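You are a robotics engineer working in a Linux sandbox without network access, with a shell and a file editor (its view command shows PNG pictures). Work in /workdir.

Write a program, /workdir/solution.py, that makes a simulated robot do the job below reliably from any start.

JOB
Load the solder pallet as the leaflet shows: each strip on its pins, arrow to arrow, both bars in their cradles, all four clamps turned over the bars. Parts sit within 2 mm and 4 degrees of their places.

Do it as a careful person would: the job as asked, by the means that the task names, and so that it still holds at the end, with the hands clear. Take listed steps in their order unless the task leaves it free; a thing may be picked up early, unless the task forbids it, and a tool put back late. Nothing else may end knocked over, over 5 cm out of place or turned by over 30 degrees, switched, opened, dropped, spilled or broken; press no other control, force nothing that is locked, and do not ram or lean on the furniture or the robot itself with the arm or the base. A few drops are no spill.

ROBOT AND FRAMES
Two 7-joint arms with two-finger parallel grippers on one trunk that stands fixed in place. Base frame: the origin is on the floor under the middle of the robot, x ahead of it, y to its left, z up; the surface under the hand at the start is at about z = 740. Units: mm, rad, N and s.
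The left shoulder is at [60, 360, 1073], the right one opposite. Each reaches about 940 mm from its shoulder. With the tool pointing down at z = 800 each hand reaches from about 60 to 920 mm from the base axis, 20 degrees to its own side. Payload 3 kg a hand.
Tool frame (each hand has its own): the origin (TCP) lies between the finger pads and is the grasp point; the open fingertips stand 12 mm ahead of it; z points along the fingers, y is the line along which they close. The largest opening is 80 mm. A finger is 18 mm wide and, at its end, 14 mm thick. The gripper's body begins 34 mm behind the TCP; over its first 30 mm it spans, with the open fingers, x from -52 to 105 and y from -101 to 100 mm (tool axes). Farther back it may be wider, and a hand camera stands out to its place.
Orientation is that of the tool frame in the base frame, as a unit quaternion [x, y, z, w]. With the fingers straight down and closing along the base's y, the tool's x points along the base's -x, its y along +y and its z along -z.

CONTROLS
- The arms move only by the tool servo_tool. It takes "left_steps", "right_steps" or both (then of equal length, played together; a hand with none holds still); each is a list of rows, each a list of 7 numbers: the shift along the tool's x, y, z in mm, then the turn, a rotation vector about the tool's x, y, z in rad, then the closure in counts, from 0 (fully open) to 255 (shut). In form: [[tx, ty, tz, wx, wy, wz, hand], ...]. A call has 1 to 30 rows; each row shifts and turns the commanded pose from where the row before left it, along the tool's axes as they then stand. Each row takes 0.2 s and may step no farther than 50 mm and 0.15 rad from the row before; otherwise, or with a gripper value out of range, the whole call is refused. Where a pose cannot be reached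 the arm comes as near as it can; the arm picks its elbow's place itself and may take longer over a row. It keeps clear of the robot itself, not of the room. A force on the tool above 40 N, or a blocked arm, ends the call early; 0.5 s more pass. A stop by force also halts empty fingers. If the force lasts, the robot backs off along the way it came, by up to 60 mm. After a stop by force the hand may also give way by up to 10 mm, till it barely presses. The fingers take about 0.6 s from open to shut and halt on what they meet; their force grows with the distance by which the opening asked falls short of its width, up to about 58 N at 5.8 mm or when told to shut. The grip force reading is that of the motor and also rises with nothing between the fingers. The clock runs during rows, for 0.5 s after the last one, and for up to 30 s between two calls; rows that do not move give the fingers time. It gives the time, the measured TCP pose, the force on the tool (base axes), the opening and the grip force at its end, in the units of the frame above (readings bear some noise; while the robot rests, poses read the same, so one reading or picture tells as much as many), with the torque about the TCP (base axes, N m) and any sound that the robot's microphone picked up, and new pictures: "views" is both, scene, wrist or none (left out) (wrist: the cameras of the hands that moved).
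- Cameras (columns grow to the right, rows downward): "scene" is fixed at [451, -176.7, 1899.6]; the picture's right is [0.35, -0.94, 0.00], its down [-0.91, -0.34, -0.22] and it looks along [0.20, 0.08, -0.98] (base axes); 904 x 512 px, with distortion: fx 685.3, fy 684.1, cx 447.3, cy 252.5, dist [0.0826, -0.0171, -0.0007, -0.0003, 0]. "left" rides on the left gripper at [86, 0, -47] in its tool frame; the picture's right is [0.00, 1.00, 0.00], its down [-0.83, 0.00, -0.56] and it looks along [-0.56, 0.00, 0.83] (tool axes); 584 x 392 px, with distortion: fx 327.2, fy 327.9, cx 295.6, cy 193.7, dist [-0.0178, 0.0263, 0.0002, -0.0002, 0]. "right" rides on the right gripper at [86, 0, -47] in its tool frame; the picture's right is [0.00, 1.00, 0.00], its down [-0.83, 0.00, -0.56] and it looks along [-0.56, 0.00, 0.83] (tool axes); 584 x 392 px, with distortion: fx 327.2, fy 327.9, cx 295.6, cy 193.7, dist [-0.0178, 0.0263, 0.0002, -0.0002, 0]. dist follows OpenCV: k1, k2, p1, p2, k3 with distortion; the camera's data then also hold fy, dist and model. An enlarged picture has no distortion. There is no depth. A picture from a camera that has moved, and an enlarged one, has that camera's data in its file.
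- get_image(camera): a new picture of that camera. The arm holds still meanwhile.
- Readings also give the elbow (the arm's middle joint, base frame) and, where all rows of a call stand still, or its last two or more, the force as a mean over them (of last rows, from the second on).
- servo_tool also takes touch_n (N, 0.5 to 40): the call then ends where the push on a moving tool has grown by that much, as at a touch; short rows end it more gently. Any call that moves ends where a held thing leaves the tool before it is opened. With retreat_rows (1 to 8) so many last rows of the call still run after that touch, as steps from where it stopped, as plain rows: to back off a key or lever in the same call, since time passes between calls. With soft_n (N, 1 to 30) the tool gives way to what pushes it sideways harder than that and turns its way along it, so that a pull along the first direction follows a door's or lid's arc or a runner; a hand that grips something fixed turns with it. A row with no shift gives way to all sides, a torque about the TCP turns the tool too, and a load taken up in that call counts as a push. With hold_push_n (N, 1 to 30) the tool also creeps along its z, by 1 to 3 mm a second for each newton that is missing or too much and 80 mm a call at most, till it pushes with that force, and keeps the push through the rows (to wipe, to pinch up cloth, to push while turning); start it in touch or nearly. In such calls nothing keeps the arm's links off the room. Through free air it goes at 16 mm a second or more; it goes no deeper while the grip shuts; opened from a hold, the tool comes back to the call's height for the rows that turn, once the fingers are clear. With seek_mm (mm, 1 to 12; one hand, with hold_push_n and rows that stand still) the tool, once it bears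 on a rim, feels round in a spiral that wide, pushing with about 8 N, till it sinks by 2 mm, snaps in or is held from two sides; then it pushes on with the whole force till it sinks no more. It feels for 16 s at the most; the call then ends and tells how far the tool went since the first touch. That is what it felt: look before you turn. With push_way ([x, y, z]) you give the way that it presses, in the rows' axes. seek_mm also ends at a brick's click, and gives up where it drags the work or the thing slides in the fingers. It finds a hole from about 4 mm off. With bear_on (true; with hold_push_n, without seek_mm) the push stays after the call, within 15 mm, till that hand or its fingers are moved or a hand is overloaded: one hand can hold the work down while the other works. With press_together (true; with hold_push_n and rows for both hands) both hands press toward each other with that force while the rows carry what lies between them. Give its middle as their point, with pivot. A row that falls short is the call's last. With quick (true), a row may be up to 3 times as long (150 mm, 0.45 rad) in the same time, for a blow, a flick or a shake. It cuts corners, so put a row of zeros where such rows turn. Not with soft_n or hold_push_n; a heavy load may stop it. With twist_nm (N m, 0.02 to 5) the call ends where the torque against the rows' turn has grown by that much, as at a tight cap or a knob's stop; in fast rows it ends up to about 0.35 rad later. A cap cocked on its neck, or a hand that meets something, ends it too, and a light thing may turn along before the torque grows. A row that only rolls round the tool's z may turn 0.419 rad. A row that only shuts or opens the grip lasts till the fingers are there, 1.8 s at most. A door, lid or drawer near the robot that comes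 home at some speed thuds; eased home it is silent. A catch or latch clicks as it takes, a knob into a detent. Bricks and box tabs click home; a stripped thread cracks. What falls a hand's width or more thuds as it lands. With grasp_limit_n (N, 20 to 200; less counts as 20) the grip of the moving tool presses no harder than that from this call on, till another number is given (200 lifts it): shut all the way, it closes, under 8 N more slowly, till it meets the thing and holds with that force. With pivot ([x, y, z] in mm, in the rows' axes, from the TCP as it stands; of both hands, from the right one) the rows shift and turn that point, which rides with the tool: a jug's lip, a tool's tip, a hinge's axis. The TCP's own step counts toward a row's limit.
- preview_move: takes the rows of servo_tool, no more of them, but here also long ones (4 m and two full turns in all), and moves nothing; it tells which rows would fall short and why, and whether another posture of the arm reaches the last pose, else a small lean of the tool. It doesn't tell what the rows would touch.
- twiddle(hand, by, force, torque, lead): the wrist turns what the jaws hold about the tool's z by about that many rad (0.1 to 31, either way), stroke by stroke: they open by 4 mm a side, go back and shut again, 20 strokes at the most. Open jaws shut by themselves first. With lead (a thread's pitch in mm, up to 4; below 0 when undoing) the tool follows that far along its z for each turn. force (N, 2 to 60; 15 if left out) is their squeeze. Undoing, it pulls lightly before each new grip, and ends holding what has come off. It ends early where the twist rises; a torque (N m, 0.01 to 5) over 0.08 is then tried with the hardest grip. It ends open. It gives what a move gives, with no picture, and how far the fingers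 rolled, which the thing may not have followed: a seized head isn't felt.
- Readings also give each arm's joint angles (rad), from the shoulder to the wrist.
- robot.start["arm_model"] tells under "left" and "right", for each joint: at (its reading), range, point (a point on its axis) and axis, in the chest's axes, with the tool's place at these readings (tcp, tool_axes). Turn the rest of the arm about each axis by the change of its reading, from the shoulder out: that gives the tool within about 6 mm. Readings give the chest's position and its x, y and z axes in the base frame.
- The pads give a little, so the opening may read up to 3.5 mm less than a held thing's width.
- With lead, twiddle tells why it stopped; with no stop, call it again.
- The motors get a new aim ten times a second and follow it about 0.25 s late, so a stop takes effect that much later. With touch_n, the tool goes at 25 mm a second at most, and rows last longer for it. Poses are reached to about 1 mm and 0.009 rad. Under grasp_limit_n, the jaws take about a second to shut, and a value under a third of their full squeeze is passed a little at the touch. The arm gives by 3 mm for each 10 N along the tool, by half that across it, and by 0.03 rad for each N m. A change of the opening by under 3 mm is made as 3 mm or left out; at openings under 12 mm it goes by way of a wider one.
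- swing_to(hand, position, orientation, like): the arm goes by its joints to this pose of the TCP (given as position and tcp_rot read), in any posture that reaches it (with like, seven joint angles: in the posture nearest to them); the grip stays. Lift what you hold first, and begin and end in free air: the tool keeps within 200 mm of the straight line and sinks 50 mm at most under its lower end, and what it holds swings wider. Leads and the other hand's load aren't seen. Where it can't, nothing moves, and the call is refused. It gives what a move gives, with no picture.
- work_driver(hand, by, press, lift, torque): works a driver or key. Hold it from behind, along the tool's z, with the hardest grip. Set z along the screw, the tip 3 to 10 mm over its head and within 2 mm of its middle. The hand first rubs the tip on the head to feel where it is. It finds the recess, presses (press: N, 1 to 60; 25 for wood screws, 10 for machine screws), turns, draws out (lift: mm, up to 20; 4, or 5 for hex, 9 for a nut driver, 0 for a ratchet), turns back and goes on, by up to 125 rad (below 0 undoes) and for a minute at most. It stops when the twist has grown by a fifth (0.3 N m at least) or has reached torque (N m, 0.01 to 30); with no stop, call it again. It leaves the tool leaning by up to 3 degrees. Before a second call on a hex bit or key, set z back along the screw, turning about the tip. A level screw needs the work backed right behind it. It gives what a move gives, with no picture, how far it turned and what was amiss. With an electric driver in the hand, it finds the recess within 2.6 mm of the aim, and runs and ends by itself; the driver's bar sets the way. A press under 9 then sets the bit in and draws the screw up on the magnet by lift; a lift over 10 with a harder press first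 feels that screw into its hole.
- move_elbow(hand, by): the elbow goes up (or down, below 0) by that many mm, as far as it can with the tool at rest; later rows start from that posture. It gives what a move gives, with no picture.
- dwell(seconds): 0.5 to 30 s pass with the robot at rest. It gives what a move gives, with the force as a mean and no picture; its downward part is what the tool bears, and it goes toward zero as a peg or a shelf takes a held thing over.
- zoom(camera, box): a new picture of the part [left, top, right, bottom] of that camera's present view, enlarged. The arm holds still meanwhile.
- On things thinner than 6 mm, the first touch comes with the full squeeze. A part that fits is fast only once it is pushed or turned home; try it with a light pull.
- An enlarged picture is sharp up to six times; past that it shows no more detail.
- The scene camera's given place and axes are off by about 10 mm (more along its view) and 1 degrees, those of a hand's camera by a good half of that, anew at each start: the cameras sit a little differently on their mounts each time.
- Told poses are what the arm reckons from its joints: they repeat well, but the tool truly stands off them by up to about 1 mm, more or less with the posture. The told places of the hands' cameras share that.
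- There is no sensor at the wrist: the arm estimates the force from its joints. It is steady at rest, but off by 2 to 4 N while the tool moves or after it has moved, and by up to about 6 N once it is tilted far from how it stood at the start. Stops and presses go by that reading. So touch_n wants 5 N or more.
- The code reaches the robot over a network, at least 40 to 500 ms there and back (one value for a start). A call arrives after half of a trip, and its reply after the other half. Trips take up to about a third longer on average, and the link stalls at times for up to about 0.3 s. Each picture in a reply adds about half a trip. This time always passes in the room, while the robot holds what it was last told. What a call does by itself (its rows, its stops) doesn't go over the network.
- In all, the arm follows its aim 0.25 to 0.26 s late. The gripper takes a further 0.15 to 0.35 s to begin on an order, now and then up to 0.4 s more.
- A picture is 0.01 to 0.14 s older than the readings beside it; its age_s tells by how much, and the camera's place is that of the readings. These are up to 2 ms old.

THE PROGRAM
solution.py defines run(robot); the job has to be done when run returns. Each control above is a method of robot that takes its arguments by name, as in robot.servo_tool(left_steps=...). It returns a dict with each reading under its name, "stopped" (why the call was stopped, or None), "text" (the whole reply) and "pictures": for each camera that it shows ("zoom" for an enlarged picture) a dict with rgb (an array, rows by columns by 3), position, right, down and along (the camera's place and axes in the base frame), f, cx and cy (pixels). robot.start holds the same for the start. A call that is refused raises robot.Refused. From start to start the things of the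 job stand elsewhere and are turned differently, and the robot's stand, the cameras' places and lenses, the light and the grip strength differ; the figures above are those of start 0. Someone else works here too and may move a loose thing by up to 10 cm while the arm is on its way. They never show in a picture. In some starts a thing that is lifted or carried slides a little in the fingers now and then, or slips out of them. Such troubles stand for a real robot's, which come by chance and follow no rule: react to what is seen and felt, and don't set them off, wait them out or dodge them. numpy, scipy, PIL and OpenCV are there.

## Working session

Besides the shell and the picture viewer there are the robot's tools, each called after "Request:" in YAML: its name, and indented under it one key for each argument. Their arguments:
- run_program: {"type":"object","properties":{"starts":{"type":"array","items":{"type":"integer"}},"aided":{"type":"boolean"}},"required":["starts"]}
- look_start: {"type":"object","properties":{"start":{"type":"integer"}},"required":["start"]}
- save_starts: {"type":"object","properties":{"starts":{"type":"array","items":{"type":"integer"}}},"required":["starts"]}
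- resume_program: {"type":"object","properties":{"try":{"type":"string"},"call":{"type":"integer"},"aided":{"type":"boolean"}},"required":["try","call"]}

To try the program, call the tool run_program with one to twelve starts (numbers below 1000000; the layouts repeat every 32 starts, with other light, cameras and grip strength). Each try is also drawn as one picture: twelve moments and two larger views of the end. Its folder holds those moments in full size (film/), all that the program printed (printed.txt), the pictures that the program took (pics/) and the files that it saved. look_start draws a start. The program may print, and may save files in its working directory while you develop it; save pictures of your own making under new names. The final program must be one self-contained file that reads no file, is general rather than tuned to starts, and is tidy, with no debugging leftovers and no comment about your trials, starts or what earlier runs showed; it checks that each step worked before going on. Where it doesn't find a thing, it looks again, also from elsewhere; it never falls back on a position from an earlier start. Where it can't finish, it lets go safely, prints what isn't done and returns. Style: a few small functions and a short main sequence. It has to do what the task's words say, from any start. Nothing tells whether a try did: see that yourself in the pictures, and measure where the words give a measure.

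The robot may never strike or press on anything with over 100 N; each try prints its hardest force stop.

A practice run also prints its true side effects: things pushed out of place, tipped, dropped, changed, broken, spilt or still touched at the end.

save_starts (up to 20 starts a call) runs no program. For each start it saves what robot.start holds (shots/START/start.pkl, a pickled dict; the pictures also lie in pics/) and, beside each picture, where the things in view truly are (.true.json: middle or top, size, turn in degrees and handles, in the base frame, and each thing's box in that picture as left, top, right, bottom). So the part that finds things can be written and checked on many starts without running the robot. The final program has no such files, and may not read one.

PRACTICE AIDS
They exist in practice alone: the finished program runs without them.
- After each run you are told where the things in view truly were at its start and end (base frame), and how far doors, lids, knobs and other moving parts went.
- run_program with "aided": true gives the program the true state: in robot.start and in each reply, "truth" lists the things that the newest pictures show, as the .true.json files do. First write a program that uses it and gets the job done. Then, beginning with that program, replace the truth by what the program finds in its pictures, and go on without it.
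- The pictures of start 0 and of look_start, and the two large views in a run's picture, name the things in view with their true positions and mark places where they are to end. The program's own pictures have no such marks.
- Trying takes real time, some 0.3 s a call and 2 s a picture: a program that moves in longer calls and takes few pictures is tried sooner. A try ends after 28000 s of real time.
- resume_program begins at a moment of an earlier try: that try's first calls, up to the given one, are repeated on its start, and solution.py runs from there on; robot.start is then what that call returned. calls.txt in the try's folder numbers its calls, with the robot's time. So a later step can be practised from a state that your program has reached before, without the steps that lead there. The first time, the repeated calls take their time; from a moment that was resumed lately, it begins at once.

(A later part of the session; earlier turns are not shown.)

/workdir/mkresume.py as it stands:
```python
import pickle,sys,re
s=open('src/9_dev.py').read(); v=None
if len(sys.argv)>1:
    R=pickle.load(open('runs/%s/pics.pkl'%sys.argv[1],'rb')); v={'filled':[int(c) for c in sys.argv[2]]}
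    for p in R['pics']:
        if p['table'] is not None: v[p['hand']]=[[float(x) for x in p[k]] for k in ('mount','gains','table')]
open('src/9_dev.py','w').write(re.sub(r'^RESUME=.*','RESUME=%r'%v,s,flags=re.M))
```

```bash
cd /workdir && cat src/6_plans.py src/7_steps.py src/8_main.py
```

```text
# ---------------------------------------------------------------- planning

@dataclass
class Carry:
    """An arm takes the part, seen as lying at start, by a grasp: to its seat, or else to a spot."""
    cost: float
    arm: Arm
    part: Part
    start: np.ndarray
    grasp: np.ndarray
    span: float
    spot: np.ndarray = None


@dataclass
class Drag:
    """An arm presses its shut fingertips on the part and draws it over the table by shift."""
    arm: Arm
    part: Part
    press: np.ndarray
    shift: np.ndarray


@cache
def grasps(model):
    """(cost, tool pose in the part's frame, span) for each way to grip it, easiest first."""
    ways = []
    for (cost, span, tips), turn, pitch in product(model.grips, (0, np.pi), np.arange(-15, 26, 5) * DEG):
        tool = frame(z=12 * np.cos(pitch) + 9 * abs(np.sin(pitch))) @ DOWN @ frame(ry=pitch)
        ways.append((cost + max(pitch, -2 * pitch) / (5 * DEG), frame(rz=turn) @ tips @ tool, span))
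    return sorted(ways, key=lambda way: way[0])


@cache
def open_hand(span):
    return np.vstack([HAND, fingers(span + PLAY)])


def fits(arm, heights, pose, points, slack=0):
    return arm.reaches(pose, slack) and clearance(heights, pose, points) > 1


def takes(bench, part, heights, slack=0):
    """The ways to pick the part up, easiest first. A bar may be taken either way round."""
    starts = [part.pose] + [part.pose @ HALF_TURN] * (part.model is BAR)
    for (cost, grasp, span), arm, start in product(grasps(part.model), bench.arms, starts):
        if fits(arm, heights, start @ grasp, open_hand(span), slack):
            yield Carry(cost, arm, part, start, grasp, span)


def can_seat(bench, arm, heights, seat, grasp, span, slack=0):
    """Whether this grasp takes a part to the seat; fingers at a strip's ends would cover its holes."""
    return span == seat.model.grips[0][1] and fits(arm, heights, bench.pallet @ seat.pose @ grasp, HAND, slack)


def plan_direct(bench, part, seat):
    """Carry the part straight to its seat or, if it is overturned, to the other hand."""
    heights = bench.heights(part)
    return next((take for take in takes(bench, part, heights) if part.model is not seat.model
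                 or can_seat(bench, take.arm, heights, seat, take.grasp, take.span)), None)


def free_spots(bench, model, heights, *near):
    """Poses on the bare table with room for the part and the fingers, by their distance from these."""
    taken = ~bench.bare | (heights > TABLE)
    places = [frame(x, y, bench.pallet[2, 3]) for x in range(420, 860, 30) for y in range(-600, 400, 30)]
    outline = footprint(model, (15, 38 - model.boxes[0][1, 1]))
    for place in sorted(places, key=lambda place: sum(apart(place, pose) for pose in near)):
        if not lookup(taken, place[None, :3, 3])[0]:
            spots = (place @ frame(rz=turn * DEG) for turn in sorted(range(-150, 181, 30), key=abs))
            yield from (spot for spot in spots if not lookup(taken, apply(spot, outline)).any())


def plan_staging(bench, part, seat):
    """Carry the part to a spot from which one arm can take it to its seat."""
    heights = bench.heights(part)
    firsts = list(islice(takes(bench, part, heights), 10))
    seconds = [(arm, grasp, span) for (_, grasp, span), arm in product(grasps(seat.model), bench.arms)
               if can_seat(bench, arm, heights, seat, grasp, span, -2)][:4]
    for spot in free_spots(bench, part.model, heights, part.pose, bench.pallet @ seat.pose) if firsts else ():
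        if any(fits(arm, heights, spot @ grasp, open_hand(span), -10) for arm, grasp, span in seconds):
            for take in firsts:
                if fits(take.arm, heights, spot @ take.grasp, open_hand(take.span), -10):
                    return replace(take, spot=spot)
    return None


def plan_drag(bench, part):
    """Draw a part that no grasp reaches, and away from what it touches, to where one does."""
    heights, shape = bench.heights(part), np.vstack([HAND, fingers(0)])
    arm, flat = free_arm(bench, part.pose), level_pose(part.pose, bench.pallet[2, 3])
    presses = []
    for lean, turn, along in product((15, 22, 28, 34, 40, 45), (0, 20, -20, 40, -40, 60, -60),
                                     (0, 30, -30, 55, -55) if part.model.is_bar else (0, 15, -15)):
        point = apply(part.pose, [along, 0, part.model.boxes[-1][1, 2]])
        presses.append(frame(*point, rz=arm.bearing(flat) + np.pi + turn * DEG) @ DOWN
                       @ frame(ry=lean * DEG) @ frame(9, 0, -12))
    presses = [press for press in presses if fits(arm, heights, raised(press, -2), shape)]
    outline = apply(flat, footprint(part.model, 2))
    for length, turn in product((50, 80, 110, 140, 180), sorted(range(-170, 181, 10), key=abs)):
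        way = -length * frame(rz=arm.bearing(flat) + turn * DEG)[:3, 0]
        shifts = [frame(*way * share) for share in np.linspace(0, 1, 11)]
        overlaps = [(lookup(heights, apply(shift, outline)) > TABLE + 5).mean() for shift in shifts]
        end = shifts[-1] @ flat
        if (overlaps[0] < 0.5 and overlaps[-1] == 0 and np.diff(overlaps).max() <= 0
                and end[0, 3] > bench.pallet[0, 3] + LANE - 30):
            ends = islice(takes(bench, Part(part.model, end), heights, -12), 1)
            for _, press in product(ends, presses):
                if all(fits(arm, heights, shift @ press, shape) for shift in shifts):
                    return Drag(arm, part, press, shifts[-1])
    return None


def plan(bench, seat):
    """The next move that brings a part of the right kind to this seat or nearer to it."""
    parts = sorted((part for part in bench.loose if part.model.name == seat.model.name),
                   key=lambda part: apart(part.pose, bench.pallet @ seat.pose))
    parts = [part for part in parts if on_pallet(bench.pallet, part)] or parts
    direct = [carry for carry in (plan_direct(bench, part, seat) for part in parts) if carry]
    others = chain((plan_staging(bench, part, seat) for part in parts), (plan_drag(bench, part) for part in parts))
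    return min(direct, key=lambda carry: carry.cost) if direct else next(filter(None, others), None)

# ---------------------------------------------------------------- handling the parts

MEETING = (590, 0, TABLE + 240)


def spot_again(bench, arm, part, expected):
    """Take the part's pose from a new picture of the hand's camera, if it is about where expected."""
    sightings = loose_parts(bench, arm, arm.look(), UPRIGHT[part.model.name], expected, 40, [expected])
    merit, found = max((sighting for sighting in sightings if apart(sighting[1].pose, expected) < 40),
                       key=lambda sighting: sighting[0], default=(0, None))
    if merit:
        backwards = found.model is BAR and found.pose[:3, 0] @ expected[:3, 0] < 0
        part.model, part.pose = found.model, found.pose @ HALF_TURN if backwards else found.pose
    return merit > 0


def pick(bench, carry):
    """Look at the part from close by, grip it and lift it."""
    arm, part, model, start = carry.arm, carry.part, carry.part.model, carry.start
    for _ in range(3):
        travel(bench, arm, raised(start @ carry.grasp, 90 if model.is_bar else 55), opening=carry.span + PLAY)
        if not spot_again(bench, arm, part, start):
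            survey(bench)
            return False
        goal = part.pose @ carry.grasp
        if part.model is not model or not fits(arm, bench.heights(part), goal, open_hand(carry.span), 5):
            return False
        if apart(part.pose, start) < 12 and abs(wrap(heading(part.pose) - heading(start))) < 10 * DEG:
            break
        start = part.pose
    arm.approach(goal, 22)
    if arm.lower(goal, 3) < (9 if model.is_bar else 3):
        squared = unframe(inv(goal) @ arm.pose) * (1, 0, 1, 0, 1, 0)
        arm.grip(model, carry.grasp @ frame(*squared), carry.span)
    arm.rise(25)
    if not arm.has_part():
        survey(bench)
        return False
    bench.loose.remove(part)
    return True


def check_grip(arm, view):
    """Measure how the part sits in the fingers; returns its pose, or None."""
    pose = find_held(view, arm.held, arm.pose @ inv(arm.grasp)) if arm.has_part() else None
    if pose is not None:
        arm.grasp = inv(pose) @ arm.pose
    return pose


def release(arm):
    arm.let_go(5)
    arm.rise(50)


def put_down(bench, arm, spot):
    """Stand the held part on the table."""
    model = arm.held
    travel(bench, arm, raised(spot @ arm.grasp, 25))
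    check_grip(arm, arm.look())
    if not arm.has_part():
        return False
    if arm.lower(raised(spot @ arm.grasp, -1), 2) > 5:
        arm.rise(30)
        return False
    release(arm)
    bench.loose.append(Part(model, spot))
    return True


def set_aside(bench, arm):
    """Put what the hand holds on the nearest free spot, or else on whatever is under it."""
    tried = []
    while arm.has_part() and len(tried) < 4:
        heights = bench.heights()
        spot = next((spot for spot in free_spots(bench, arm.held, heights, arm.pose)
                     if all(apart(spot, other) > 100 for other in tried)
                     and fits(arm, heights, spot @ arm.grasp, open_hand(arm.span), -10)), None)
        if spot is None:
            break
        tried.append(spot)
        put_down(bench, arm, spot)
    if arm.has_part():
        arm.lower(level_pose(arm.pose @ inv(arm.grasp), TABLE) @ arm.grasp, 4)
        release(arm)


def handover(giver):
    """The giver's pose, and the other hand's grasp from the overturned part's top, at its far end."""
    model = giver.held
    given = inv(model.righted) @ giver.grasp
    taken = frame(np.sign(given[0, 3]) * model.grips[0][2][0, 3], 0, 17, rz=np.pi * (given[0, 0] > 0)) @ DOWN
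    if not model.is_bar:
        return frame(*MEETING, rx=-giver.side * 90 * DEG) @ DOWN, taken
    across = frame(rz=-giver.side * 90 * DEG) @ DOWN
    top_ahead = (across @ inv(given))[0, 2] > 0
    return frame(0, giver.side * 60) @ frame(*MEETING, ry=-90 * DEG * top_ahead) @ across, taken @ HALF_TURN


def turn_over(bench, giver):
    """Pass an overturned part to the other hand, which stands it on its foot."""
    model, taker = giver.held, next(arm for arm in bench.arms if arm is not giver)
    upright, (meeting, taken) = UPRIGHT[model.name], handover(giver)
    giver.rise(100)
    if travel(bench, giver, meeting) and giver.has_part():
        goal = giver.pose @ inv(giver.grasp) @ model.righted @ taken
        if taker.move(taker.porch, goal @ frame(z=-100), opening=60) and taker.move(goal, step=5, touch_n=12):
            taker.grip(upright, taken, 2 * upright.boxes[0][1, 1])
        if taker.has_part():
            giver.let_go(25)
        free = giver if taker.has_part() else taker
        free.move(free.aim @ frame(z=-100), step=15)
    set_aside(bench, taker)


def seat_part(bench, arm, seat):
    """Line the held part up with its pins or cradles by sight, lower it and let go once it is home."""
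    model = seat.model
    hover = 40 if model is BAR else 24
    for _ in range(5):
        travel(bench, arm, raised(bench.pallet @ seat.pose @ arm.grasp, hover))
        view = arm.look()
        held = check_grip(arm, view)
        if held is None:
            return False
        pallet = track_pallet(bench, view, [(held, block) for block in model.boxes])
        if pallet is None:
            search_pallet(bench)
            continue
        goal = pallet @ seat.pose @ arm.grasp
        if not fits(arm, bench.heights(margin=0), goal, HAND, 6):
            return False
        if not is_at(model, held, raised(pallet @ seat.pose, hover), 5):
            continue
        arm.approach(goal, 18, 13, 8.5)
        if not arm.has_part():
            return False
        if arm.lower(raised(goal, -1), 1.2, 18 if model is BAR else 10) < 2.5 and arm.has_part():
            # A clamp's wing may now hide the bar's end; the cradles only let it down if it is right.
            held = arm.pose @ inv(arm.grasp) if model is BAR else check_grip(arm, arm.look())
            if held is not None and is_at(model, held, pallet @ seat.pose, 2):
                release(arm)
                return True
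        arm.rise(15)
    return False


def drag(bench, job):
    """Look at the part from above the fingertips, press on it and draw it nearer."""
    arm, part, before = job.arm, job.part, job.part.pose
    travel(bench, arm, raised(job.press, 60), opening=0)
    if not spot_again(bench, arm, part, before):
        return survey(bench)
    if apart(part.pose, before) < 4:
        press = raised(frame(*(part.pose - before)[:3, 3]) @ job.press, -2.5)
        arm.approach(press, 25, 12)
        if not arm.move(press, step=2, touch_n=15):
            press = raised(arm.pose, -1.5)
        arm.move(press, job.shift @ press, step=5)
        part.pose = job.shift @ part.pose
        arm.rise(60)
        if not spot_again(bench, arm, part, part.pose):
            survey(bench)


def carry_on(bench, carry, seat):
    """Take the part in the hand to its spot or its seat; False if that went wrong."""
    if carry.spot is not None:
        return put_down(bench, carry.arm, carry.spot)
    if carry.arm.held is not seat.model:
        turn_over(bench, carry.arm)
    elif seat_part(bench, carry.arm, seat):
        view = carry.arm.look()
        pallet = track_pallet(bench, view, [(bench.pallet @ seat.pose, block) for block in seat.model.boxes])
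        if pallet is not None and is_seated(bench, view, pallet, seat):
            bench.filled.add(seat)
    return seat in bench.filled


def load(bench, seats):
    """Fill the seats in their order, going back to any that turns out to be empty."""
    effort = dict.fromkeys(seats, 0)
    while not bench.filled.issuperset(seats):
        seat = next(seat for seat in seats if seat not in bench.filled)
        job = plan(bench, seat)
        effort[seat] += 1 if job else 4
        if effort[seat] > 14:
            raise Unfinished(f"a {seat.model.name} could not be put in its place")
        if job is None:
            survey(bench)
        elif isinstance(job, Drag):
            drag(bench, job)
        elif pick(bench, job) and not carry_on(bench, job, seat):
            set_aside(bench, job.arm)
            survey(bench)
        if bench.filled.issuperset(seats):
            check_seats(bench)


# ---------------------------------------------------------------- the clamps

def clamp_frame(pallet, clamp, angle):
    """The clamp's pose when it has been turned by this angle from open towards shut."""
    x, side = clamp
    return pallet @ frame(x, side * CLAMP_Y, rz=-side * angle)


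def clamp_angle(bench, view, clamp):
    """How far the picture shows the clamp turned towards shut, or None."""
    pallet = track_pallet(bench, view)
    if pallet is None:
        return None
    around = view.silhouette(clamp_frame(pallet, clamp, 0), box(0, 0, 20, 20, 26, 48))
    red = around & (view.rgb[..., 0] > 1.8 * view.rgb[..., 1] + 5)
    angles = np.arange(-6, 97) * DEG
    wings = (view.silhouette(clamp_frame(pallet, clamp, angle), WING) for angle in angles)
    overlaps = [(wing & red).sum() / max((wing | red).sum(), 100) for wing in wings]
    return angles[np.argmax(overlaps)] if max(overlaps) > 0.55 else None


def fork_poses(bench, arm, clamp, angles, lean, flip):
    """Tool poses with the fingers astride the wing at these angles, leaning away from the shoulder."""
    away = frame(rz=arm.bearing(clamp_frame(bench.pallet, clamp, 0)))
    tilt = away @ frame(ry=-lean) @ inv(away)
    poses = []
    for angle in angles:
        wing = clamp_frame(bench.pallet, clamp, angle) @ frame(z=45 + 12 * np.sin(lean))
        poses.append(frame(*wing[:3, 3]) @ tilt @ frame(rz=heading(wing) + flip) @ DOWN)
    return poses


def plan_turn(bench, clamp, angle):
    """The arm, its lean and its poses for turning the clamp from this angle to a little past shut."""
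    heights, angles = bench.heights(margin=0), np.linspace(angle, 103 * DEG, 12)
    arms = sorted(bench.arms, key=lambda arm: arm.stretch(clamp_frame(bench.pallet, clamp, 0) @ DOWN))
    for lean, arm, flip in product(np.arange(0, 26, 4) * DEG, arms, (0, np.pi)):
        poses = fork_poses(bench, arm, clamp, angles, lean, flip)
        if all(fits(arm, heights, pose, HAND) for pose in poses):
            return arm, lean, flip, angles
    raise Unfinished("a clamp is out of reach")


def close_clamp(bench, clamp):
    """Set the fingers loosely astride the red wing and turn it to its stop; check by sight."""
    angle = 0
    for _ in range(6):
        arm, lean, flip, angles = plan_turn(bench, clamp, angle)
        travel(bench, arm, raised(fork_poses(bench, arm, clamp, angles, lean, flip)[0], 50), opening=28)
        angle = clamp_angle(bench, arm.look(), clamp)
        if angle is None:
            search_pallet(bench)
            angle = 0
        elif abs(angle - angles[0]) < 12 * DEG:
            poses = fork_poses(bench, arm, clamp, np.linspace(angle, angles[-1], 12), lean, flip)
            arm.approach(poses[0], 22)
            if arm.lower(poses[0], 4) < 3:
                arm.jaws(10 + 10 * np.sin(lean))
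                arm.move(*poses[1:], poses[-2])
                arm.jaws(28)
            arm.rise(50)
            angle = clamp_angle(bench, arm.look(), clamp) or 0
        if angle > 84 * DEG:
            return bench.shut.add(clamp)
    raise Unfinished("a clamp could not be turned over its bar")


# ---------------------------------------------------------------- the job

def clear_hands(bench):
    for arm in sorted(bench.arms, key=lambda arm: not arm.has_part()):
        set_aside(bench, arm)
        travel(bench, arm, arm.rest, opening=80)


def report(bench):
    undone = [f"a {seat.model.name} is not in its place" for seat in SEATS if seat not in bench.filled]
    undone += ["a clamp is not turned over its bar" for clamp in CLAMPS if clamp not in bench.shut]
    print("Not done: " + "; ".join(undone) if undone else "The pallet is loaded and clamped.")


def run(robot):
    bench = Bench(robot)
    try:
        search_pallet(bench)
        for arm in bench.arms[::-1]:
            calibrate(bench, arm)
        survey(bench)
        load(bench, STRIP_SEATS)
        load(bench, SEATS)
        for clamp in CLAMPS:
            close_clamp(bench, clamp)
        check_seats(bench)
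    except (Unfinished, robot.Refused) as problem:
        print("Stopped:", problem)
    clear_hands(bench)
    report(bench)
```

```bash
cd /workdir && python3 mkresume.py && sed -i "s/^FORCE=.*/FORCE=None/; s/^CAP=160/CAP=900/" src/9_dev.py && grep -n "^RESUME\|^FORCE\|^CAP\|^TOSS\|^DROP" src/9_dev.py && ./build.sh && cp -r src src_v33 && cat sm.py lg.sh lg2.sh
```

```text
4:CAP=900; _LOG=open('log.txt','w'); _PICS=[]; _DEPTH=[0]; _ST={}
85:TOSS={}
100:DROP=False; _DROPPED=set(); _RNG=np.random.default_rng(int(_tm.time()))
114:RESUME=None
118:FORCE=None
1539 solution.py
# one-line summary of troubles per run
import sys,re,collections,numpy as np
for run in sys.argv[1:]:
    L=[l.strip() for l in open(run+'/log.txt')]; c=collections.Counter(); j=0; sl=[]; F=0
    for i,l in enumerate(L):
        for k in ('>survey','<pick False','<seat_part False','<put_down False','>put_down','>drag','<spot_again False','<find_held None','<track_pallet None','<clamp_angle None','>calibrate','<plan None'):
            if l.startswith(k): c[k.strip('<>')]+=1
        if 'STOP' in l: c['STOP '+re.sub(r'.*hand\): ','',l)[:24]]+=1
        m=re.search(r'F (\[.*?\]) j \[(\S+),',l)
        if m:
            j=max(j,abs(float(m.group(2)))); F=max(F,np.linalg.norm(eval(m.group(1))))
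            if re.search(r' t [\d.]+ +[a-z]',l) and 'sound' in l: c['sound']+=1
        if l.startswith('slide'):
            v=eval(l[l.index('['):])
            if max(map(abs,v))>2.5: sl.append(l[6:9]+'%.0f/%.0f'%(v[0],v[4]))
    tries=sum(1 for i,l in enumerate(L) if l.startswith('err') and L[i-2].startswith('err') and L[i-4].startswith('err'))
    print(run[5:],'lowerings',tries,'clamplooks',sum(l.startswith('<clamp_angle') for l in L),'j1 %.1f F %.0f'%(j,F),dict(c),*sl)
#!/bin/bash
# brief log
grep -v '^ *\.[0-9]* .* t [0-9.]* $\|^ *err\|^ *fit \|^ *pic ' $1/log.txt | cut -c1-${2:-170}
#!/bin/bash
./lg.sh $1 ${2:-150} | grep -v "is_seated True\|search_pallet\|find_held\|check_seats\|<survey\|>load\|<load\|>pick\|<pick True\|spot_again True\|>seat_part\|set_aside\|<close_clamp"
```

Request:
run_program:
  starts: [151,152,153,154,156,157,159]

```text
start 151: the program ran to its end; ended at 530 s after 243 calls; force stops 0; side effects: none; picture: runs/033_start151/film.png
truly, at the start (base frame, mm): green socket strip middle [489.0, 106.0, 748.0], turned -12.0 degrees; green socket strip middle [688.0, -399.0, 748.0], turned 163.0 degrees; green socket strip middle [741.0, 70.0, 748.0], turned -72.0 degrees; blue socket strip middle [557.0, -404.0, 748.0], turned -115.0 degrees; blue socket strip middle [588.0, 51.0, 748.0], turned -117.0 degrees; blue socket strip middle [503.0, -155.0, 748.0], turned 6.0 degrees; hold-down bar middle [585.0, 269.0, 749.0], turned -173.0 degrees; hold-down bar middle [811.0, -551.0, 749.0], turned -162.0 degrees; front right turn clamp middle [608.0, -289.0, 774.0], turned to 0.0 degrees (shut 0.0, open 90.0); front left turn clamp middle [608.0, -51.0, 774.0], turned to 0.0 degrees (shut 0.0, open 90.0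); black solder pallet middle [665.0, -170.0, 752.0], turned -90.0 degrees; back right turn clamp middle [728.0, -289.0, 774.0], turned to 0.0 degrees (shut 0.0, open 90.0); back left turn clamp middle [728.0, -51.0, 774.0], turned to 0.0 degrees (shut 0.0, open 90.0); leaflet middle [930.0, -210.0, 873.0], turned -98.0 degrees
truly, at the end (base frame, mm): green socket strip middle [604.0, -227.0, 751.0], turned -90.0 degrees; green socket strip middle [604.0, -169.0, 751.0], turned -90.0 degrees; green socket strip middle [605.0, -111.0, 751.0], turned -91.0 degrees; blue socket strip middle [724.0, -228.0, 751.0], turned -91.0 degrees; blue socket strip middle [724.0, -112.0, 751.0], turned -91.0 degrees; blue socket strip middle [724.0, -170.0, 751.0], turned -90.0 degrees; hold-down bar middle [604.0, -169.0, 769.0], turned -90.0 degrees; hold-down bar middle [724.0, -170.0, 769.0], turned -90.0 degrees; front right turn clamp middle [603.0, -285.0, 774.0], turned to 90.0 degrees (shut 0.0, open 90.0)
truly, parts that move: front right turn clamp turns from 0 (shut) to 90 (open) degrees: 0 at the start, 0 to 90 on the way, 90 at the end; front left turn clamp turns from 0 (shut) to 90 (open) degrees: 0 at the start, 0 to 90 on the way, 90 at the end; back right turn clamp turns from 0 (shut) to 90 (open) degrees: 0 at the start, 0 to 90 on the way, 90 at the end; back left turn clamp turns from 0 (shut) to 90 (open) degrees: 0 at the start, 0 to 90 on the way, 90 at the end
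The pallet is loaded and clamped.

start 152: the program ran to its end; ended at 627 s after 288 calls; force stops 0; side effects: none; picture: runs/033_start152/film.png
truly, at the start (base frame, mm): green socket strip middle [657.0, 125.0, 748.0], turned 4.0 degrees; green socket strip middle [759.0, -433.0, 748.0], turned -40.0 degrees; green socket strip middle [574.0, 59.0, 748.0], turned 92.0 degrees; blue socket strip middle [684.0, -308.0, 748.0], turned 77.0 degrees; blue socket strip middle [789.0, 95.0, 748.0], turned -64.0 degrees; blue socket strip middle [868.0, -469.0, 748.0], turned -7.0 degrees; hold-down bar middle [725.0, 286.0, 749.0], turned 126.0 degrees; hold-down bar middle [602.0, -419.0, 749.0], turned 31.0 degrees; front right turn clamp middle [658.0, -239.0, 774.0], turned to 0.0 degrees (shut 0.0, open 90.0); front left turn clamp middle [658.0, -1.0, 774.0], turned to 0.0 degrees (shut 0.0, open 90.0); black solder pallet middle [715.0, -120.0, 752.0], turned -90.0 degrees; back right turn clamp middle [778.0, -239.0, 774.0], turned to 0.0 degrees (shut 0.0, open 90.0); back left turn clamp middle [778.0, -1.0, 774.0], turned to 0.0 degrees (shut 0.0, open 90.0)
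truly, at the end (base frame, mm): green socket strip middle [656.0, -120.0, 751.0], turned -90.0 degrees; green socket strip middle [656.0, -178.0, 751.0], turned -90.0 degrees; green socket strip middle [656.0, -62.0, 751.0], turned -90.0 degrees; blue socket strip middle [776.0, -62.0, 751.0], turned -90.0 degrees; blue socket strip middle [776.0, -120.0, 751.0], turned -90.0 degrees; blue socket strip middle [776.0, -178.0, 751.0], turned -90.0 degrees; hold-down bar middle [656.0, -120.0, 769.0], turned 90.0 degrees; hold-down bar middle [776.0, -119.0, 769.0], turned 90.0 degrees; front right turn clamp middle [656.0, -236.0, 774.0], turned to 90.0 degrees (shut 0.0, open 90.0)
truly, parts that move: front right turn clamp turns from 0 (shut) to 90 (open) degrees: 0 at the start, 0 to 90 on the way, 90 at the end; front left turn clamp turns from 0 (shut) to 90 (open) degrees: 0 at the start, 0 to 90 on the way, 90 at the end; back right turn clamp turns from 0 (shut) to 90 (open) degrees: 0 at the start, 0 to 90 on the way, 90 at the end; back left turn clamp turns from 0 (shut) to 90 (open) degrees: 0 at the start, 0 to 90 on the way, 90 at the end
The pallet is loaded and clamped.

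start 153: the program ran to its end; ended at 681 s after 288 calls; force stops 0; side effects: none; picture: runs/033_start153/film.png
truly, at the start (base frame, mm): green socket strip middle [622.0, 48.0, 748.0], turned 90.0 degrees; green socket strip middle [616.0, -393.0, 748.0], turned -62.0 degrees; green socket strip middle [571.0, 170.0, 748.0], turned 36.0 degrees; blue socket strip middle [759.0, -433.0, 748.0], turned 142.0 degrees; blue socket strip middle [745.0, 253.0, 748.0], turned 92.0 degrees; blue socket strip middle [601.0, -628.0, 748.0], turned 65.0 degrees; hold-down bar middle [831.0, 156.0, 749.0], turned 179.0 degrees; hold-down bar middle [837.0, -591.0, 749.0], turned 31.0 degrees; front left turn clamp middle [658.0, -51.0, 774.0], turned to 0.0 degrees (shut 0.0, open 90.0); black solder pallet middle [715.0, -170.0, 752.0], turned -90.0 degrees; back left turn clamp middle [778.0, -51.0, 774.0], turned to 0.0 degrees (shut 0.0, open 90.0); front right turn clamp middle [658.0, -289.0, 774.0], turned to 0.0 degrees (shut 0.0, open 90.0); back right turn clamp middle [778.0, -289.0, 774.0], turned to 0.0 degrees (shut 0.0, open 90.0); leaflet middle [1028.0, -100.0, 873.0], turned -91.0 degrees
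truly, at the end (base frame, mm): green socket strip middle [653.0, -112.0, 751.0], turned -90.0 degrees; green socket strip middle [654.0, -170.0, 751.0], turned -89.0 degrees; green socket strip middle [654.0, -227.0, 751.0], turned -90.0 degrees; blue socket strip middle [773.0, -111.0, 751.0], turned -90.0 degrees; blue socket strip middle [774.0, -227.0, 751.0], turned -90.0 degrees; blue socket strip middle [773.0, -169.0, 751.0], turned -90.0 degrees; hold-down bar middle [653.0, -169.0, 769.0], turned 90.0 degrees; hold-down bar middle [773.0, -169.0, 769.0], turned 90.0 degrees; front right turn clamp middle [654.0, -286.0, 774.0], turned to 90.0 degrees (shut 0.0, open 90.0)
truly, parts that move: front left turn clamp turns from 0 (shut) to 90 (open) degrees: 0 at the start, 0 to 90 on the way, 90 at the end; back left turn clamp turns from 0 (shut) to 90 (open) degrees: 0 at the start, 0 to 90 on the way, 90 at the end; front right turn clamp turns from 0 (shut) to 90 (open) degrees: 0 at the start, 0 to 90 on the way, 90 at the end; back right turn clamp turns from 0 (shut) to 90 (open) degrees: 0 at the start, 0 to 90 on the way, 90 at the end
The pallet is loaded and clamped.

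start 154: the program ran to its end; ended at 743 s after 286 calls; force stops 0; side effects: none; picture: runs/033_start154/film.png
truly, at the start (base frame, mm): green socket strip middle [614.0, 141.0, 748.0], turned 33.0 degrees; green socket strip middle [782.0, -295.0, 748.0], turned 152.0 degrees; green socket strip middle [634.0, 319.0, 748.0], turned 163.0 degrees; blue socket strip middle [511.0, -126.0, 748.0], turned -177.0 degrees; blue socket strip middle [800.0, 161.0, 748.0], turned 11.0 degrees; blue socket strip middle [680.0, -348.0, 748.0], turned -139.0 degrees; hold-down bar middle [721.0, 329.0, 749.0], turned 92.0 degrees; hold-down bar middle [635.0, -525.0, 749.0], turned -45.0 degrees; front left turn clamp middle [658.0, 49.0, 774.0], turned to 0.0 degrees (shut 0.0, open 90.0); black solder pallet middle [715.0, -70.0, 752.0], turned -90.0 degrees; back left turn clamp middle [778.0, 49.0, 774.0], turned to 0.0 degrees (shut 0.0, open 90.0); front right turn clamp middle [658.0, -189.0, 774.0], turned to 0.0 degrees (shut 0.0, open 90.0); back right turn clamp middle [778.0, -189.0, 774.0], turned to 0.0 degrees (shut 0.0, open 90.0); leaflet middle [1011.0, -19.0, 873.0], turned -88.0 degrees
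truly, at the end (base frame, mm): green socket strip middle [656.0, -10.0, 751.0], turned -91.0 degrees; green socket strip middle [655.0, -68.0, 751.0], turned -91.0 degrees; green socket strip middle [654.0, -126.0, 751.0], turned -91.0 degrees; blue socket strip middle [775.0, -70.0, 751.0], turned -91.0 degrees; blue socket strip middle [776.0, -13.0, 751.0], turned -91.0 degrees; blue socket strip middle [774.0, -129.0, 751.0], turned -91.0 degrees; hold-down bar middle [655.0, -69.0, 769.0], turned 89.0 degrees; hold-down bar middle [775.0, -71.0, 769.0], turned -91.0 degrees
truly, parts that move: front left turn clamp turns from 0 (shut) to 90 (open) degrees: 0 at the start, 0 to 90 on the way, 90 at the end; back left turn clamp turns from 0 (shut) to 90 (open) degrees: 0 at the start, 0 to 90 on the way, 90 at the end; front right turn clamp turns from 0 (shut) to 90 (open) degrees: 0 at the start, 0 to 90 on the way, 90 at the end; back right turn clamp turns from 0 (shut) to 90 (open) degrees: 0 at the start, 0 to 90 on the way, 90 at the end
The pallet is loaded and clamped.

start 156: the program ran to its end; ended at 526 s after 239 calls; force stops 0; side effects: none; picture: runs/033_start156/film.png
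truly, at the start (base frame, mm): green socket strip middle [538.0, -26.0, 748.0], turned 180.0 degrees; green socket strip middle [486.0, -333.0, 748.0], turned 31.0 degrees; green socket strip middle [634.0, 10.0, 748.0], turned 61.0 degrees; blue socket strip middle [592.0, -534.0, 748.0], turned 135.0 degrees; blue socket strip middle [782.0, -68.0, 748.0], turned 57.0 degrees; blue socket strip middle [830.0, -533.0, 748.0], turned 161.0 degrees; hold-down bar middle [646.0, 206.0, 749.0], turned 43.0 degrees; hold-down bar middle [596.0, -680.0, 749.0], turned 158.0 degrees; front right turn clamp middle [608.0, -389.0, 774.0], turned to 0.0 degrees (shut 0.0, open 90.0); black solder pallet middle [665.0, -270.0, 752.0], turned -90.0 degrees; back right turn clamp middle [728.0, -389.0, 774.0], turned to 0.0 degrees (shut 0.0, open 90.0); front left turn clamp middle [608.0, -151.0, 774.0], turned to 0.0 degrees (shut 0.0, open 90.0); back left turn clamp middle [728.0, -151.0, 774.0], turned to 0.0 degrees (shut 0.0, open 90.0); leaflet middle [966.0, -210.0, 873.0], turned -89.0 degrees
truly, at the end (base frame, mm): green socket strip middle [606.0, -270.0, 751.0], turned -90.0 degrees; green socket strip middle [605.0, -212.0, 751.0], turned -90.0 degrees; green socket strip middle [605.0, -328.0, 751.0], turned -90.0 degrees; blue socket strip middle [725.0, -328.0, 751.0], turned -90.0 degrees; blue socket strip middle [726.0, -212.0, 751.0], turned -90.0 degrees; blue socket strip middle [725.0, -270.0, 751.0], turned -90.0 degrees; hold-down bar middle [606.0, -270.0, 769.0], turned 90.0 degrees; hold-down bar middle [726.0, -270.0, 769.0], turned 90.0 degrees; front right turn clamp middle [605.0, -386.0, 774.0], turned to 90.0 degrees (shut 0.0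, open 90.0); sealed lead carton middle [742.0, 666.0, 1000.0], turned -87.0 degrees; back right turn clamp middle [725.0, -387.0, 774.0], turned to 90.0 degrees (shut 0.0, open 90.0); black solder pallet middle [665.0, -270.0, 752.0], turned -90.0 degrees
truly, parts that move: front right turn clamp turns from 0 (shut) to 90 (open) degrees: 0 at the start, 0 to 90 on the way, 90 at the end; back right turn clamp turns from 0 (shut) to 90 (open) degrees: 0 at the start, 0 to 90 on the way, 90 at the end; front left turn clamp turns from 0 (shut) to 90 (open) degrees: 0 at the start, 0 to 90 on the way, 90 at the end; back left turn clamp turns from 0 (shut) to 90 (open) degrees: 0 at the start, 0 to 90 on the way, 90 at the end
The pallet is loaded and clamped.

start 157: the program ran to its end; ended at 594 s after 275 calls; force stops 0; side effects: none; picture: runs/033_start157/film.png
truly, at the start (base frame, mm): green socket strip middle [513.0, 61.0, 748.0], turned -130.0 degrees; green socket strip middle [738.0, -481.0, 748.0], turned 107.0 degrees; green socket strip middle [687.0, 103.0, 748.0], turned 62.0 degrees; blue socket strip middle [499.0, -365.0, 748.0], turned 174.0 degrees; blue socket strip middle [821.0, 14.0, 748.0], turned 3.0 degrees; blue socket strip middle [581.0, -426.0, 748.0], turned -6.0 degrees; hold-down bar middle [743.0, 189.0, 749.0], turned 179.0 degrees; hold-down bar middle [583.0, -611.0, 749.0], turned -28.0 degrees; front right turn clamp middle [608.0, -339.0, 774.0], turned to 0.0 degrees (shut 0.0, open 90.0); front left turn clamp middle [608.0, -101.0, 774.0], turned to 0.0 degrees (shut 0.0, open 90.0); black solder pallet middle [665.0, -220.0, 752.0], turned -90.0 degrees; back right turn clamp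 middle [728.0, -339.0, 774.0], turned to 0.0 degrees (shut 0.0, open 90.0); back left turn clamp middle [728.0, -101.0, 774.0], turned to 0.0 degrees (shut 0.0, open 90.0)
truly, at the end (base frame, mm): green socket strip middle [605.0, -162.0, 751.0], turned -90.0 degrees; green socket strip middle [605.0, -220.0, 751.0], turned -90.0 degrees; green socket strip middle [605.0, -278.0, 751.0], turned -90.0 degrees; blue socket strip middle [725.0, -221.0, 751.0], turned -90.0 degrees; blue socket strip middle [724.0, -278.0, 751.0], turned -90.0 degrees; blue socket strip middle [725.0, -162.0, 751.0], turned -90.0 degrees; hold-down bar middle [605.0, -220.0, 769.0], turned -90.0 degrees; hold-down bar middle [725.0, -221.0, 769.0], turned -90.0 degrees; front right turn clamp middle [604.0, -336.0, 774.0], turned to 90.0 degrees (shut 0.0, open 90.0)
truly, parts that move: front right turn clamp turns from 0 (shut) to 90 (open) degrees: 0 at the start, 0 to 90 on the way, 90 at the end; front left turn clamp turns from 0 (shut) to 90 (open) degrees: 0 at the start, 0 to 90 on the way, 90 at the end; back right turn clamp turns from 0 (shut) to 90 (open) degrees: 0 at the start, 0 to 90 on the way, 90 at the end; back left turn clamp turns from 0 (shut) to 90 (open) degrees: 0 at the start, 0 to 90 on the way, 90 at the end
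The pallet is loaded and clamped.

start 159: the program ran to its end; ended at 623 s after 275 calls; force stops 0; side effects: none; picture: runs/033_start159/film.png
truly, at the start (base frame, mm): green socket strip middle [573.0, 281.0, 748.0], turned 61.0 degrees; green socket strip middle [692.0, -359.0, 748.0], turned -104.0 degrees; green socket strip middle [716.0, 117.0, 748.0], turned 65.0 degrees; blue socket strip middle [564.0, -362.0, 748.0], turned -55.0 degrees; blue socket strip middle [585.0, 18.0, 748.0], turned -110.0 degrees; blue socket strip middle [631.0, -467.0, 748.0], turned 123.0 degrees; hold-down bar middle [500.0, 12.0, 749.0], turned 83.0 degrees; hold-down bar middle [650.0, -568.0, 749.0], turned 21.0 degrees; front right turn clamp middle [608.0, -289.0, 774.0], turned to 0.0 degrees (shut 0.0, open 90.0); black solder pallet middle [665.0, -170.0, 752.0], turned -90.0 degrees; front left turn clamp middle [608.0, -51.0, 774.0], turned to 0.0 degrees (shut 0.0, open 90.0); back right turn clamp middle [728.0, -289.0, 774.0], turned to 0.0 degrees (shut 0.0, open 90.0); back left turn clamp middle [728.0, -51.0, 774.0], turned to 0.0 degrees (shut 0.0, open 90.0); leaflet middle [951.0, -108.0, 873.0], turned -84.0 degrees
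truly, at the end (base frame, mm): green socket strip middle [606.0, -229.0, 751.0], turned -90.0 degrees; green socket strip middle [605.0, -171.0, 751.0], turned -90.0 degrees; green socket strip middle [605.0, -114.0, 751.0], turned -90.0 degrees; blue socket strip middle [725.0, -171.0, 751.0], turned -90.0 degrees; blue socket strip middle [725.0, -113.0, 751.0], turned -90.0 degrees; blue socket strip middle [726.0, -229.0, 751.0], turned -90.0 degrees; hold-down bar middle [725.0, -172.0, 769.0], turned 90.0 degrees; hold-down bar middle [606.0, -172.0, 769.0], turned 90.0 degrees; front right turn clamp middle [605.0, -288.0, 774.0], turned to 89.1 degrees (shut 0.0, open 90.0)
truly, parts that move: front right turn clamp turns from 0 (shut) to 90 (open) degrees: 0 at the start, 0 to 89.1 on the way, 89.1 at the end; front left turn clamp turns from 0 (shut) to 90 (open) degrees: 0 at the start, 0 to 90 on the way, 90 at the end; back right turn clamp turns from 0 (shut) to 90 (open) degrees: 0 at the start, 0 to 90 on the way, 90 at the end; back left turn clamp turns from 0 (shut) to 90 (open) degrees: 0 at the start, 0 to 90 on the way, 90 at the end
The pallet is loaded and clamped.
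```

```bash
cd /workdir && python3 sm.py runs/033_*
```

```text
033_start151 lowerings 8 clamplooks 8 j1 0.9 F 6 {'calibrate': 2, 'survey': 1}
033_start152 lowerings 9 clamplooks 8 j1 0.6 F 12 {'calibrate': 2, 'survey': 2, 'put_down': 1, 'spot_again False': 1, 'pick False': 1} blu-2/-4 gre-0/-1 bar-5/0 bar4/-0
033_start153 lowerings 12 clamplooks 8 j1 0.8 F 14 {'calibrate': 2, 'survey': 1, 'pick False': 1, 'put_down': 1}
033_start154 lowerings 9 clamplooks 8 j1 0.8 F 6 {'calibrate': 2, 'survey': 2, 'pick False': 1, 'STOP the held thing left the ': 1, 'seat_part False': 1}
033_start156 lowerings 8 clamplooks 8 j1 0.8 F 6 {'calibrate': 2, 'survey': 1}
033_start157 lowerings 11 clamplooks 8 j1 1.1 F 12 {'calibrate': 2, 'survey': 1, 'STOP the force on the tool ch': 1, 'put_down': 1} blu-0/-0 gre-0/-0
033_start159 lowerings 8 clamplooks 8 j1 1.0 F 6 {'calibrate': 2, 'survey': 2, 'pick False': 1, 'STOP the held thing left the ': 1, 'seat_part False': 1}
```

View /workdir/runs/033_start154/film.png

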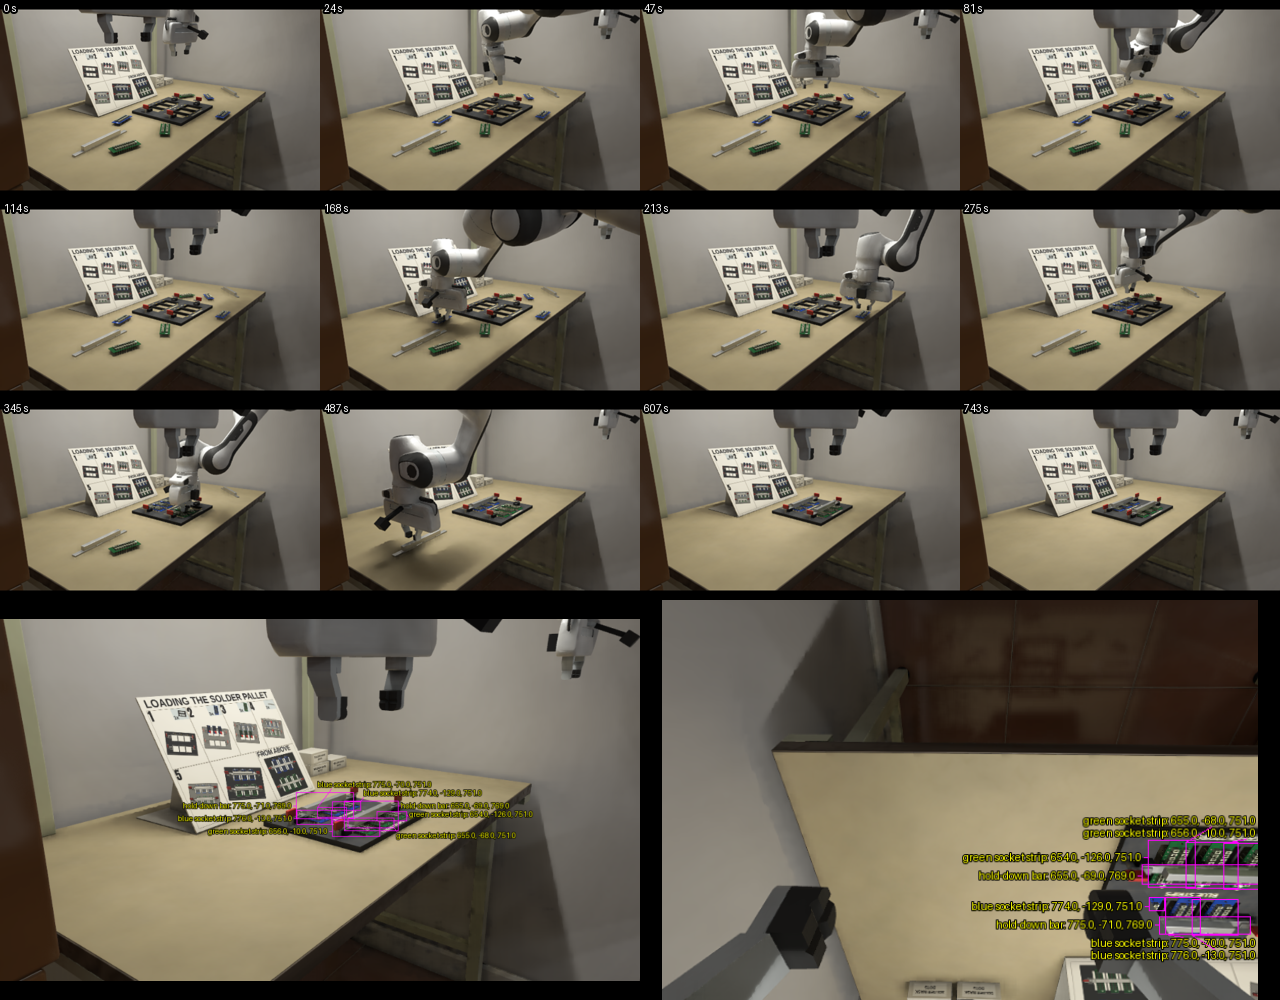

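```bash
cd /workdir && ./lg2.sh runs/033_start153 170 | sed -n 14,90p | cut -c1-170
```

```text
    <is_seated False 0.0s
    <is_seated False 0.0s
    <is_seated False 0.2s
    <is_seated False 0.0s
  >sweep  ((0 -350 400) (0 -120 400) (0 120 400) (0 350 400))
    noted green strip[570.8 171.0 740.3 h126.5 t0.0] green strip[615.5 -392.9 740.3 h27.8 t0.0] green strip[622.0 47.7 740.3 h179.5 t0.0] bar[835.5 -589.6 740.3 h30.9 t0.
  <sweep (blue strip[600.6 -627.5 740.3 h154.7 t0.0] blue strip[754.6 -435.0 740.3 h51.5 t0.0] green strip[614.5 -392.9 740.3 h27.8 t0.0] bar[835.5 -589.6 740.3 h30.9 t0.
  <plan Carry(right blue strip[754.6 -435.0 740.3 h51.5 t0.0] [0.0 0.0 22.6 h0.0 t0.0] w22 c0.0 None) 0.0s
  <pick False 0.7s
  <plan Carry(right blue strip[758.1 -432.9 740.3 h-128.3 t0.0] [0.0 0.0 22.6 h180.0 t0.0] w22 c0.0 None) 0.0s
    slide blue strip [-0.46, -0.66, 0.66, -0.02, -0.18, -0.0]
    <track_pallet [714.8 -170.1 740.2 h0.0 t0.0] 0.0s
    slide blue strip [-0.16, 0.33, 0.08, -0.04, -0.02, 0.03]
  <seat_part True 0.9s
  <track_pallet [714.9 -170.2 740.5 h-0.0 t0.0] 0.0s
  <plan Carry(right blue strip[600.6 -627.5 740.3 h154.7 t0.0] [0.0 0.0 22.6 h0.0 t0.0] w22 c0.0 None) 0.0s
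    slide blue strip [0.24, 0.97, 0.54, 0.04, -0.5, 0.08]
    <track_pallet [714.6 -169.9 740.5 h-0.0 t0.0] 0.1s
    slide blue strip [-0.34, -0.12, 0.15, 0.02, 0.13, -0.06]
  <seat_part True 0.9s
  <track_pallet [714.6 -169.8 740.5 h-0.0 t0.0] 0.1s
  <plan Carry(left blue strip[746.3 252.1 740.3 h-177.9 t0.0] [0.0 0.0 22.6 h0.0 t0.0] w22 c0.0 [750.0 30.0 740.3 h0.0 t0.0]) 0.1s
  >put_down  left [750.0 30.0 740.3 h0.0 t0.0]
    slide blue strip [-0.74, 0.58, 0.48, 0.04, -0.45, -0.09]
  <put_down True 0.4s
  <plan Carry(right blue strip[750.0 30.0 740.3 h0.0 t0.0] [0.0 0.0 23.3 h180.0 t5.0] w22 c1.0 None) 0.0s
    slide blue strip [0.23, -0.58, 0.15, -0.07, -0.32, 0.07]
    <track_pallet [714.9 -170.2 740.6 h0.0 t0.0] 0.1s
    slide blue strip [-0.41, -0.01, 0.34, -0.05, -0.01, 0.02]
  <seat_part True 0.9s
  <track_pallet [715.0 -170.3 740.6 h-0.1 t0.0] 0.1s
  <plan Carry(right green strip[622.0 47.7 740.3 h179.5 t0.0] [0.0 0.0 22.6 h0.0 t0.0] w22 c0.0 None) 0.0s
    slide green strip [0.53, 0.92, 0.24, 0.01, -0.35, 0.1]
    <track_pallet [714.3 -169.7 740.4 h0.1 t0.0] 0.1s
    slide green strip [-0.18, -0.43, 0.08, -0.01, 0.03, -0.1]
  <seat_part True 0.9s
  <track_pallet [714.5 -169.6 740.2 h0.1 t0.0] 0.1s
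  <plan Carry(right green strip[615.5 -392.9 740.3 h27.8 t0.0] [0.0 0.0 22.6 h0.0 t0.0] w22 c0.0 None) 0.0s
    slide green strip [-0.36, 0.65, 0.44, 0.03, -0.19, 0.06]
    <track_pallet [714.8 -169.7 740.4 h0.0 t0.0] 0.1s
    slide green strip [0.22, 0.04, 0.41, 0.05, -0.18, -0.0]
  <seat_part True 0.9s
  <track_pallet [714.7 -169.7 740.4 h-0.1 t0.0] 0.1s
  <plan Carry(right green strip[570.8 171.0 740.3 h126.5 t0.0] [0.0 0.0 22.6 h0.0 t0.0] w22 c0.0 None) 0.0s
    slide green strip [0.44, 0.72, 0.75, -0.01, -0.12, -0.2]
    <track_pallet [714.7 -170.0 740.3 h-0.0 t0.0] 0.1s
    slide green strip [-0.49, 0.02, -0.2, -0.05, -0.21, 0.11]
  <seat_part True 0.9s
  <track_pallet [714.8 -169.3 740.3 h0.2 t0.0] 0.1s
    <track_pallet [714.5 -169.9 740.3 h0.1 t0.0] 0.1s
    <is_seated False 0.0s
    <track_pallet [714.7 -169.6 740.2 h0.0 t0.0] 0.1s
    <is_seated False 0.0s
  <plan Carry(right bar[835.5 -589.6 740.3 h30.9 t0.0] [-36.0 0.0 18.0 h0.0 t0.0] w14 c0.0 None) 0.0s
    slide bar [-0.0, 0.34, -0.0, 0.0, -0.0, 0.0]
    <track_pallet [714.7 -169.7 740.2 h0.1 t0.0] 0.1s
    slide bar [-1.59, 0.43, -0.0, -0.0, 0.0, 0.0]
    <track_pallet [714.6 -169.7 740.4 h0.1 t0.0] 0.1s
    slide bar [0.0, 0.14, 0.0, 0.0, -0.0, 0.0]
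    <track_pallet [714.6 -169.9 740.3 h0.1 t0.1] 0.1s
    slide bar [-0.0, -0.13, -0.0, -0.0, -0.0, 0.0]
    <track_pallet [714.6 -170.0 740.6 h0.1 t0.1] 0.1s
    slide bar [0.0, -0.23, 0.0, 0.0, -0.0, 0.0]
    <track_pallet [714.6 -169.9 740.3 h0.1 t0.1] 0.1s
  <seat_part True 1.9s
  <track_pallet [714.7 -169.8 740.4 h0.1 t0.0] 0.1s
  <plan Carry(left bar[830.7 155.5 740.3 h-1.1 t0.0] [36.0 -0.0 18.0 h180.0 t0.0] w14 c0.0 None) 0.0s
    slide bar [0.0, 0.5, 0.0, 0.0, -0.0, -0.0]
    <track_pallet [715.5 -169.9 740.1 h-0.0 t0.0] 0.1s
  <seat_part True 0.4s
  <track_pallet [715.2 -169.9 740.4 h-0.0 t0.0] 0.1s
    <track_pallet [714.6 -170.1 740.3 h0.1 t0.0] 0.1s
    <track_pallet [714.9 -170.0 740.5 h0.1 t0.0] 0.1s
>close_clamp  (60 -1)
  <plan_turn (right 0.00 0 [0.0, 0.16, 0.33, 0.49, 0.65, 0.82, 0.98, 1.14, 1.31, 1.47, 1.63, 1.8]) 0.0s
    <track_pallet [715.1 -169.7 740.1 h0.2 t0.0] 0.1s
  <clamp_angle 0.03 0.1s
```

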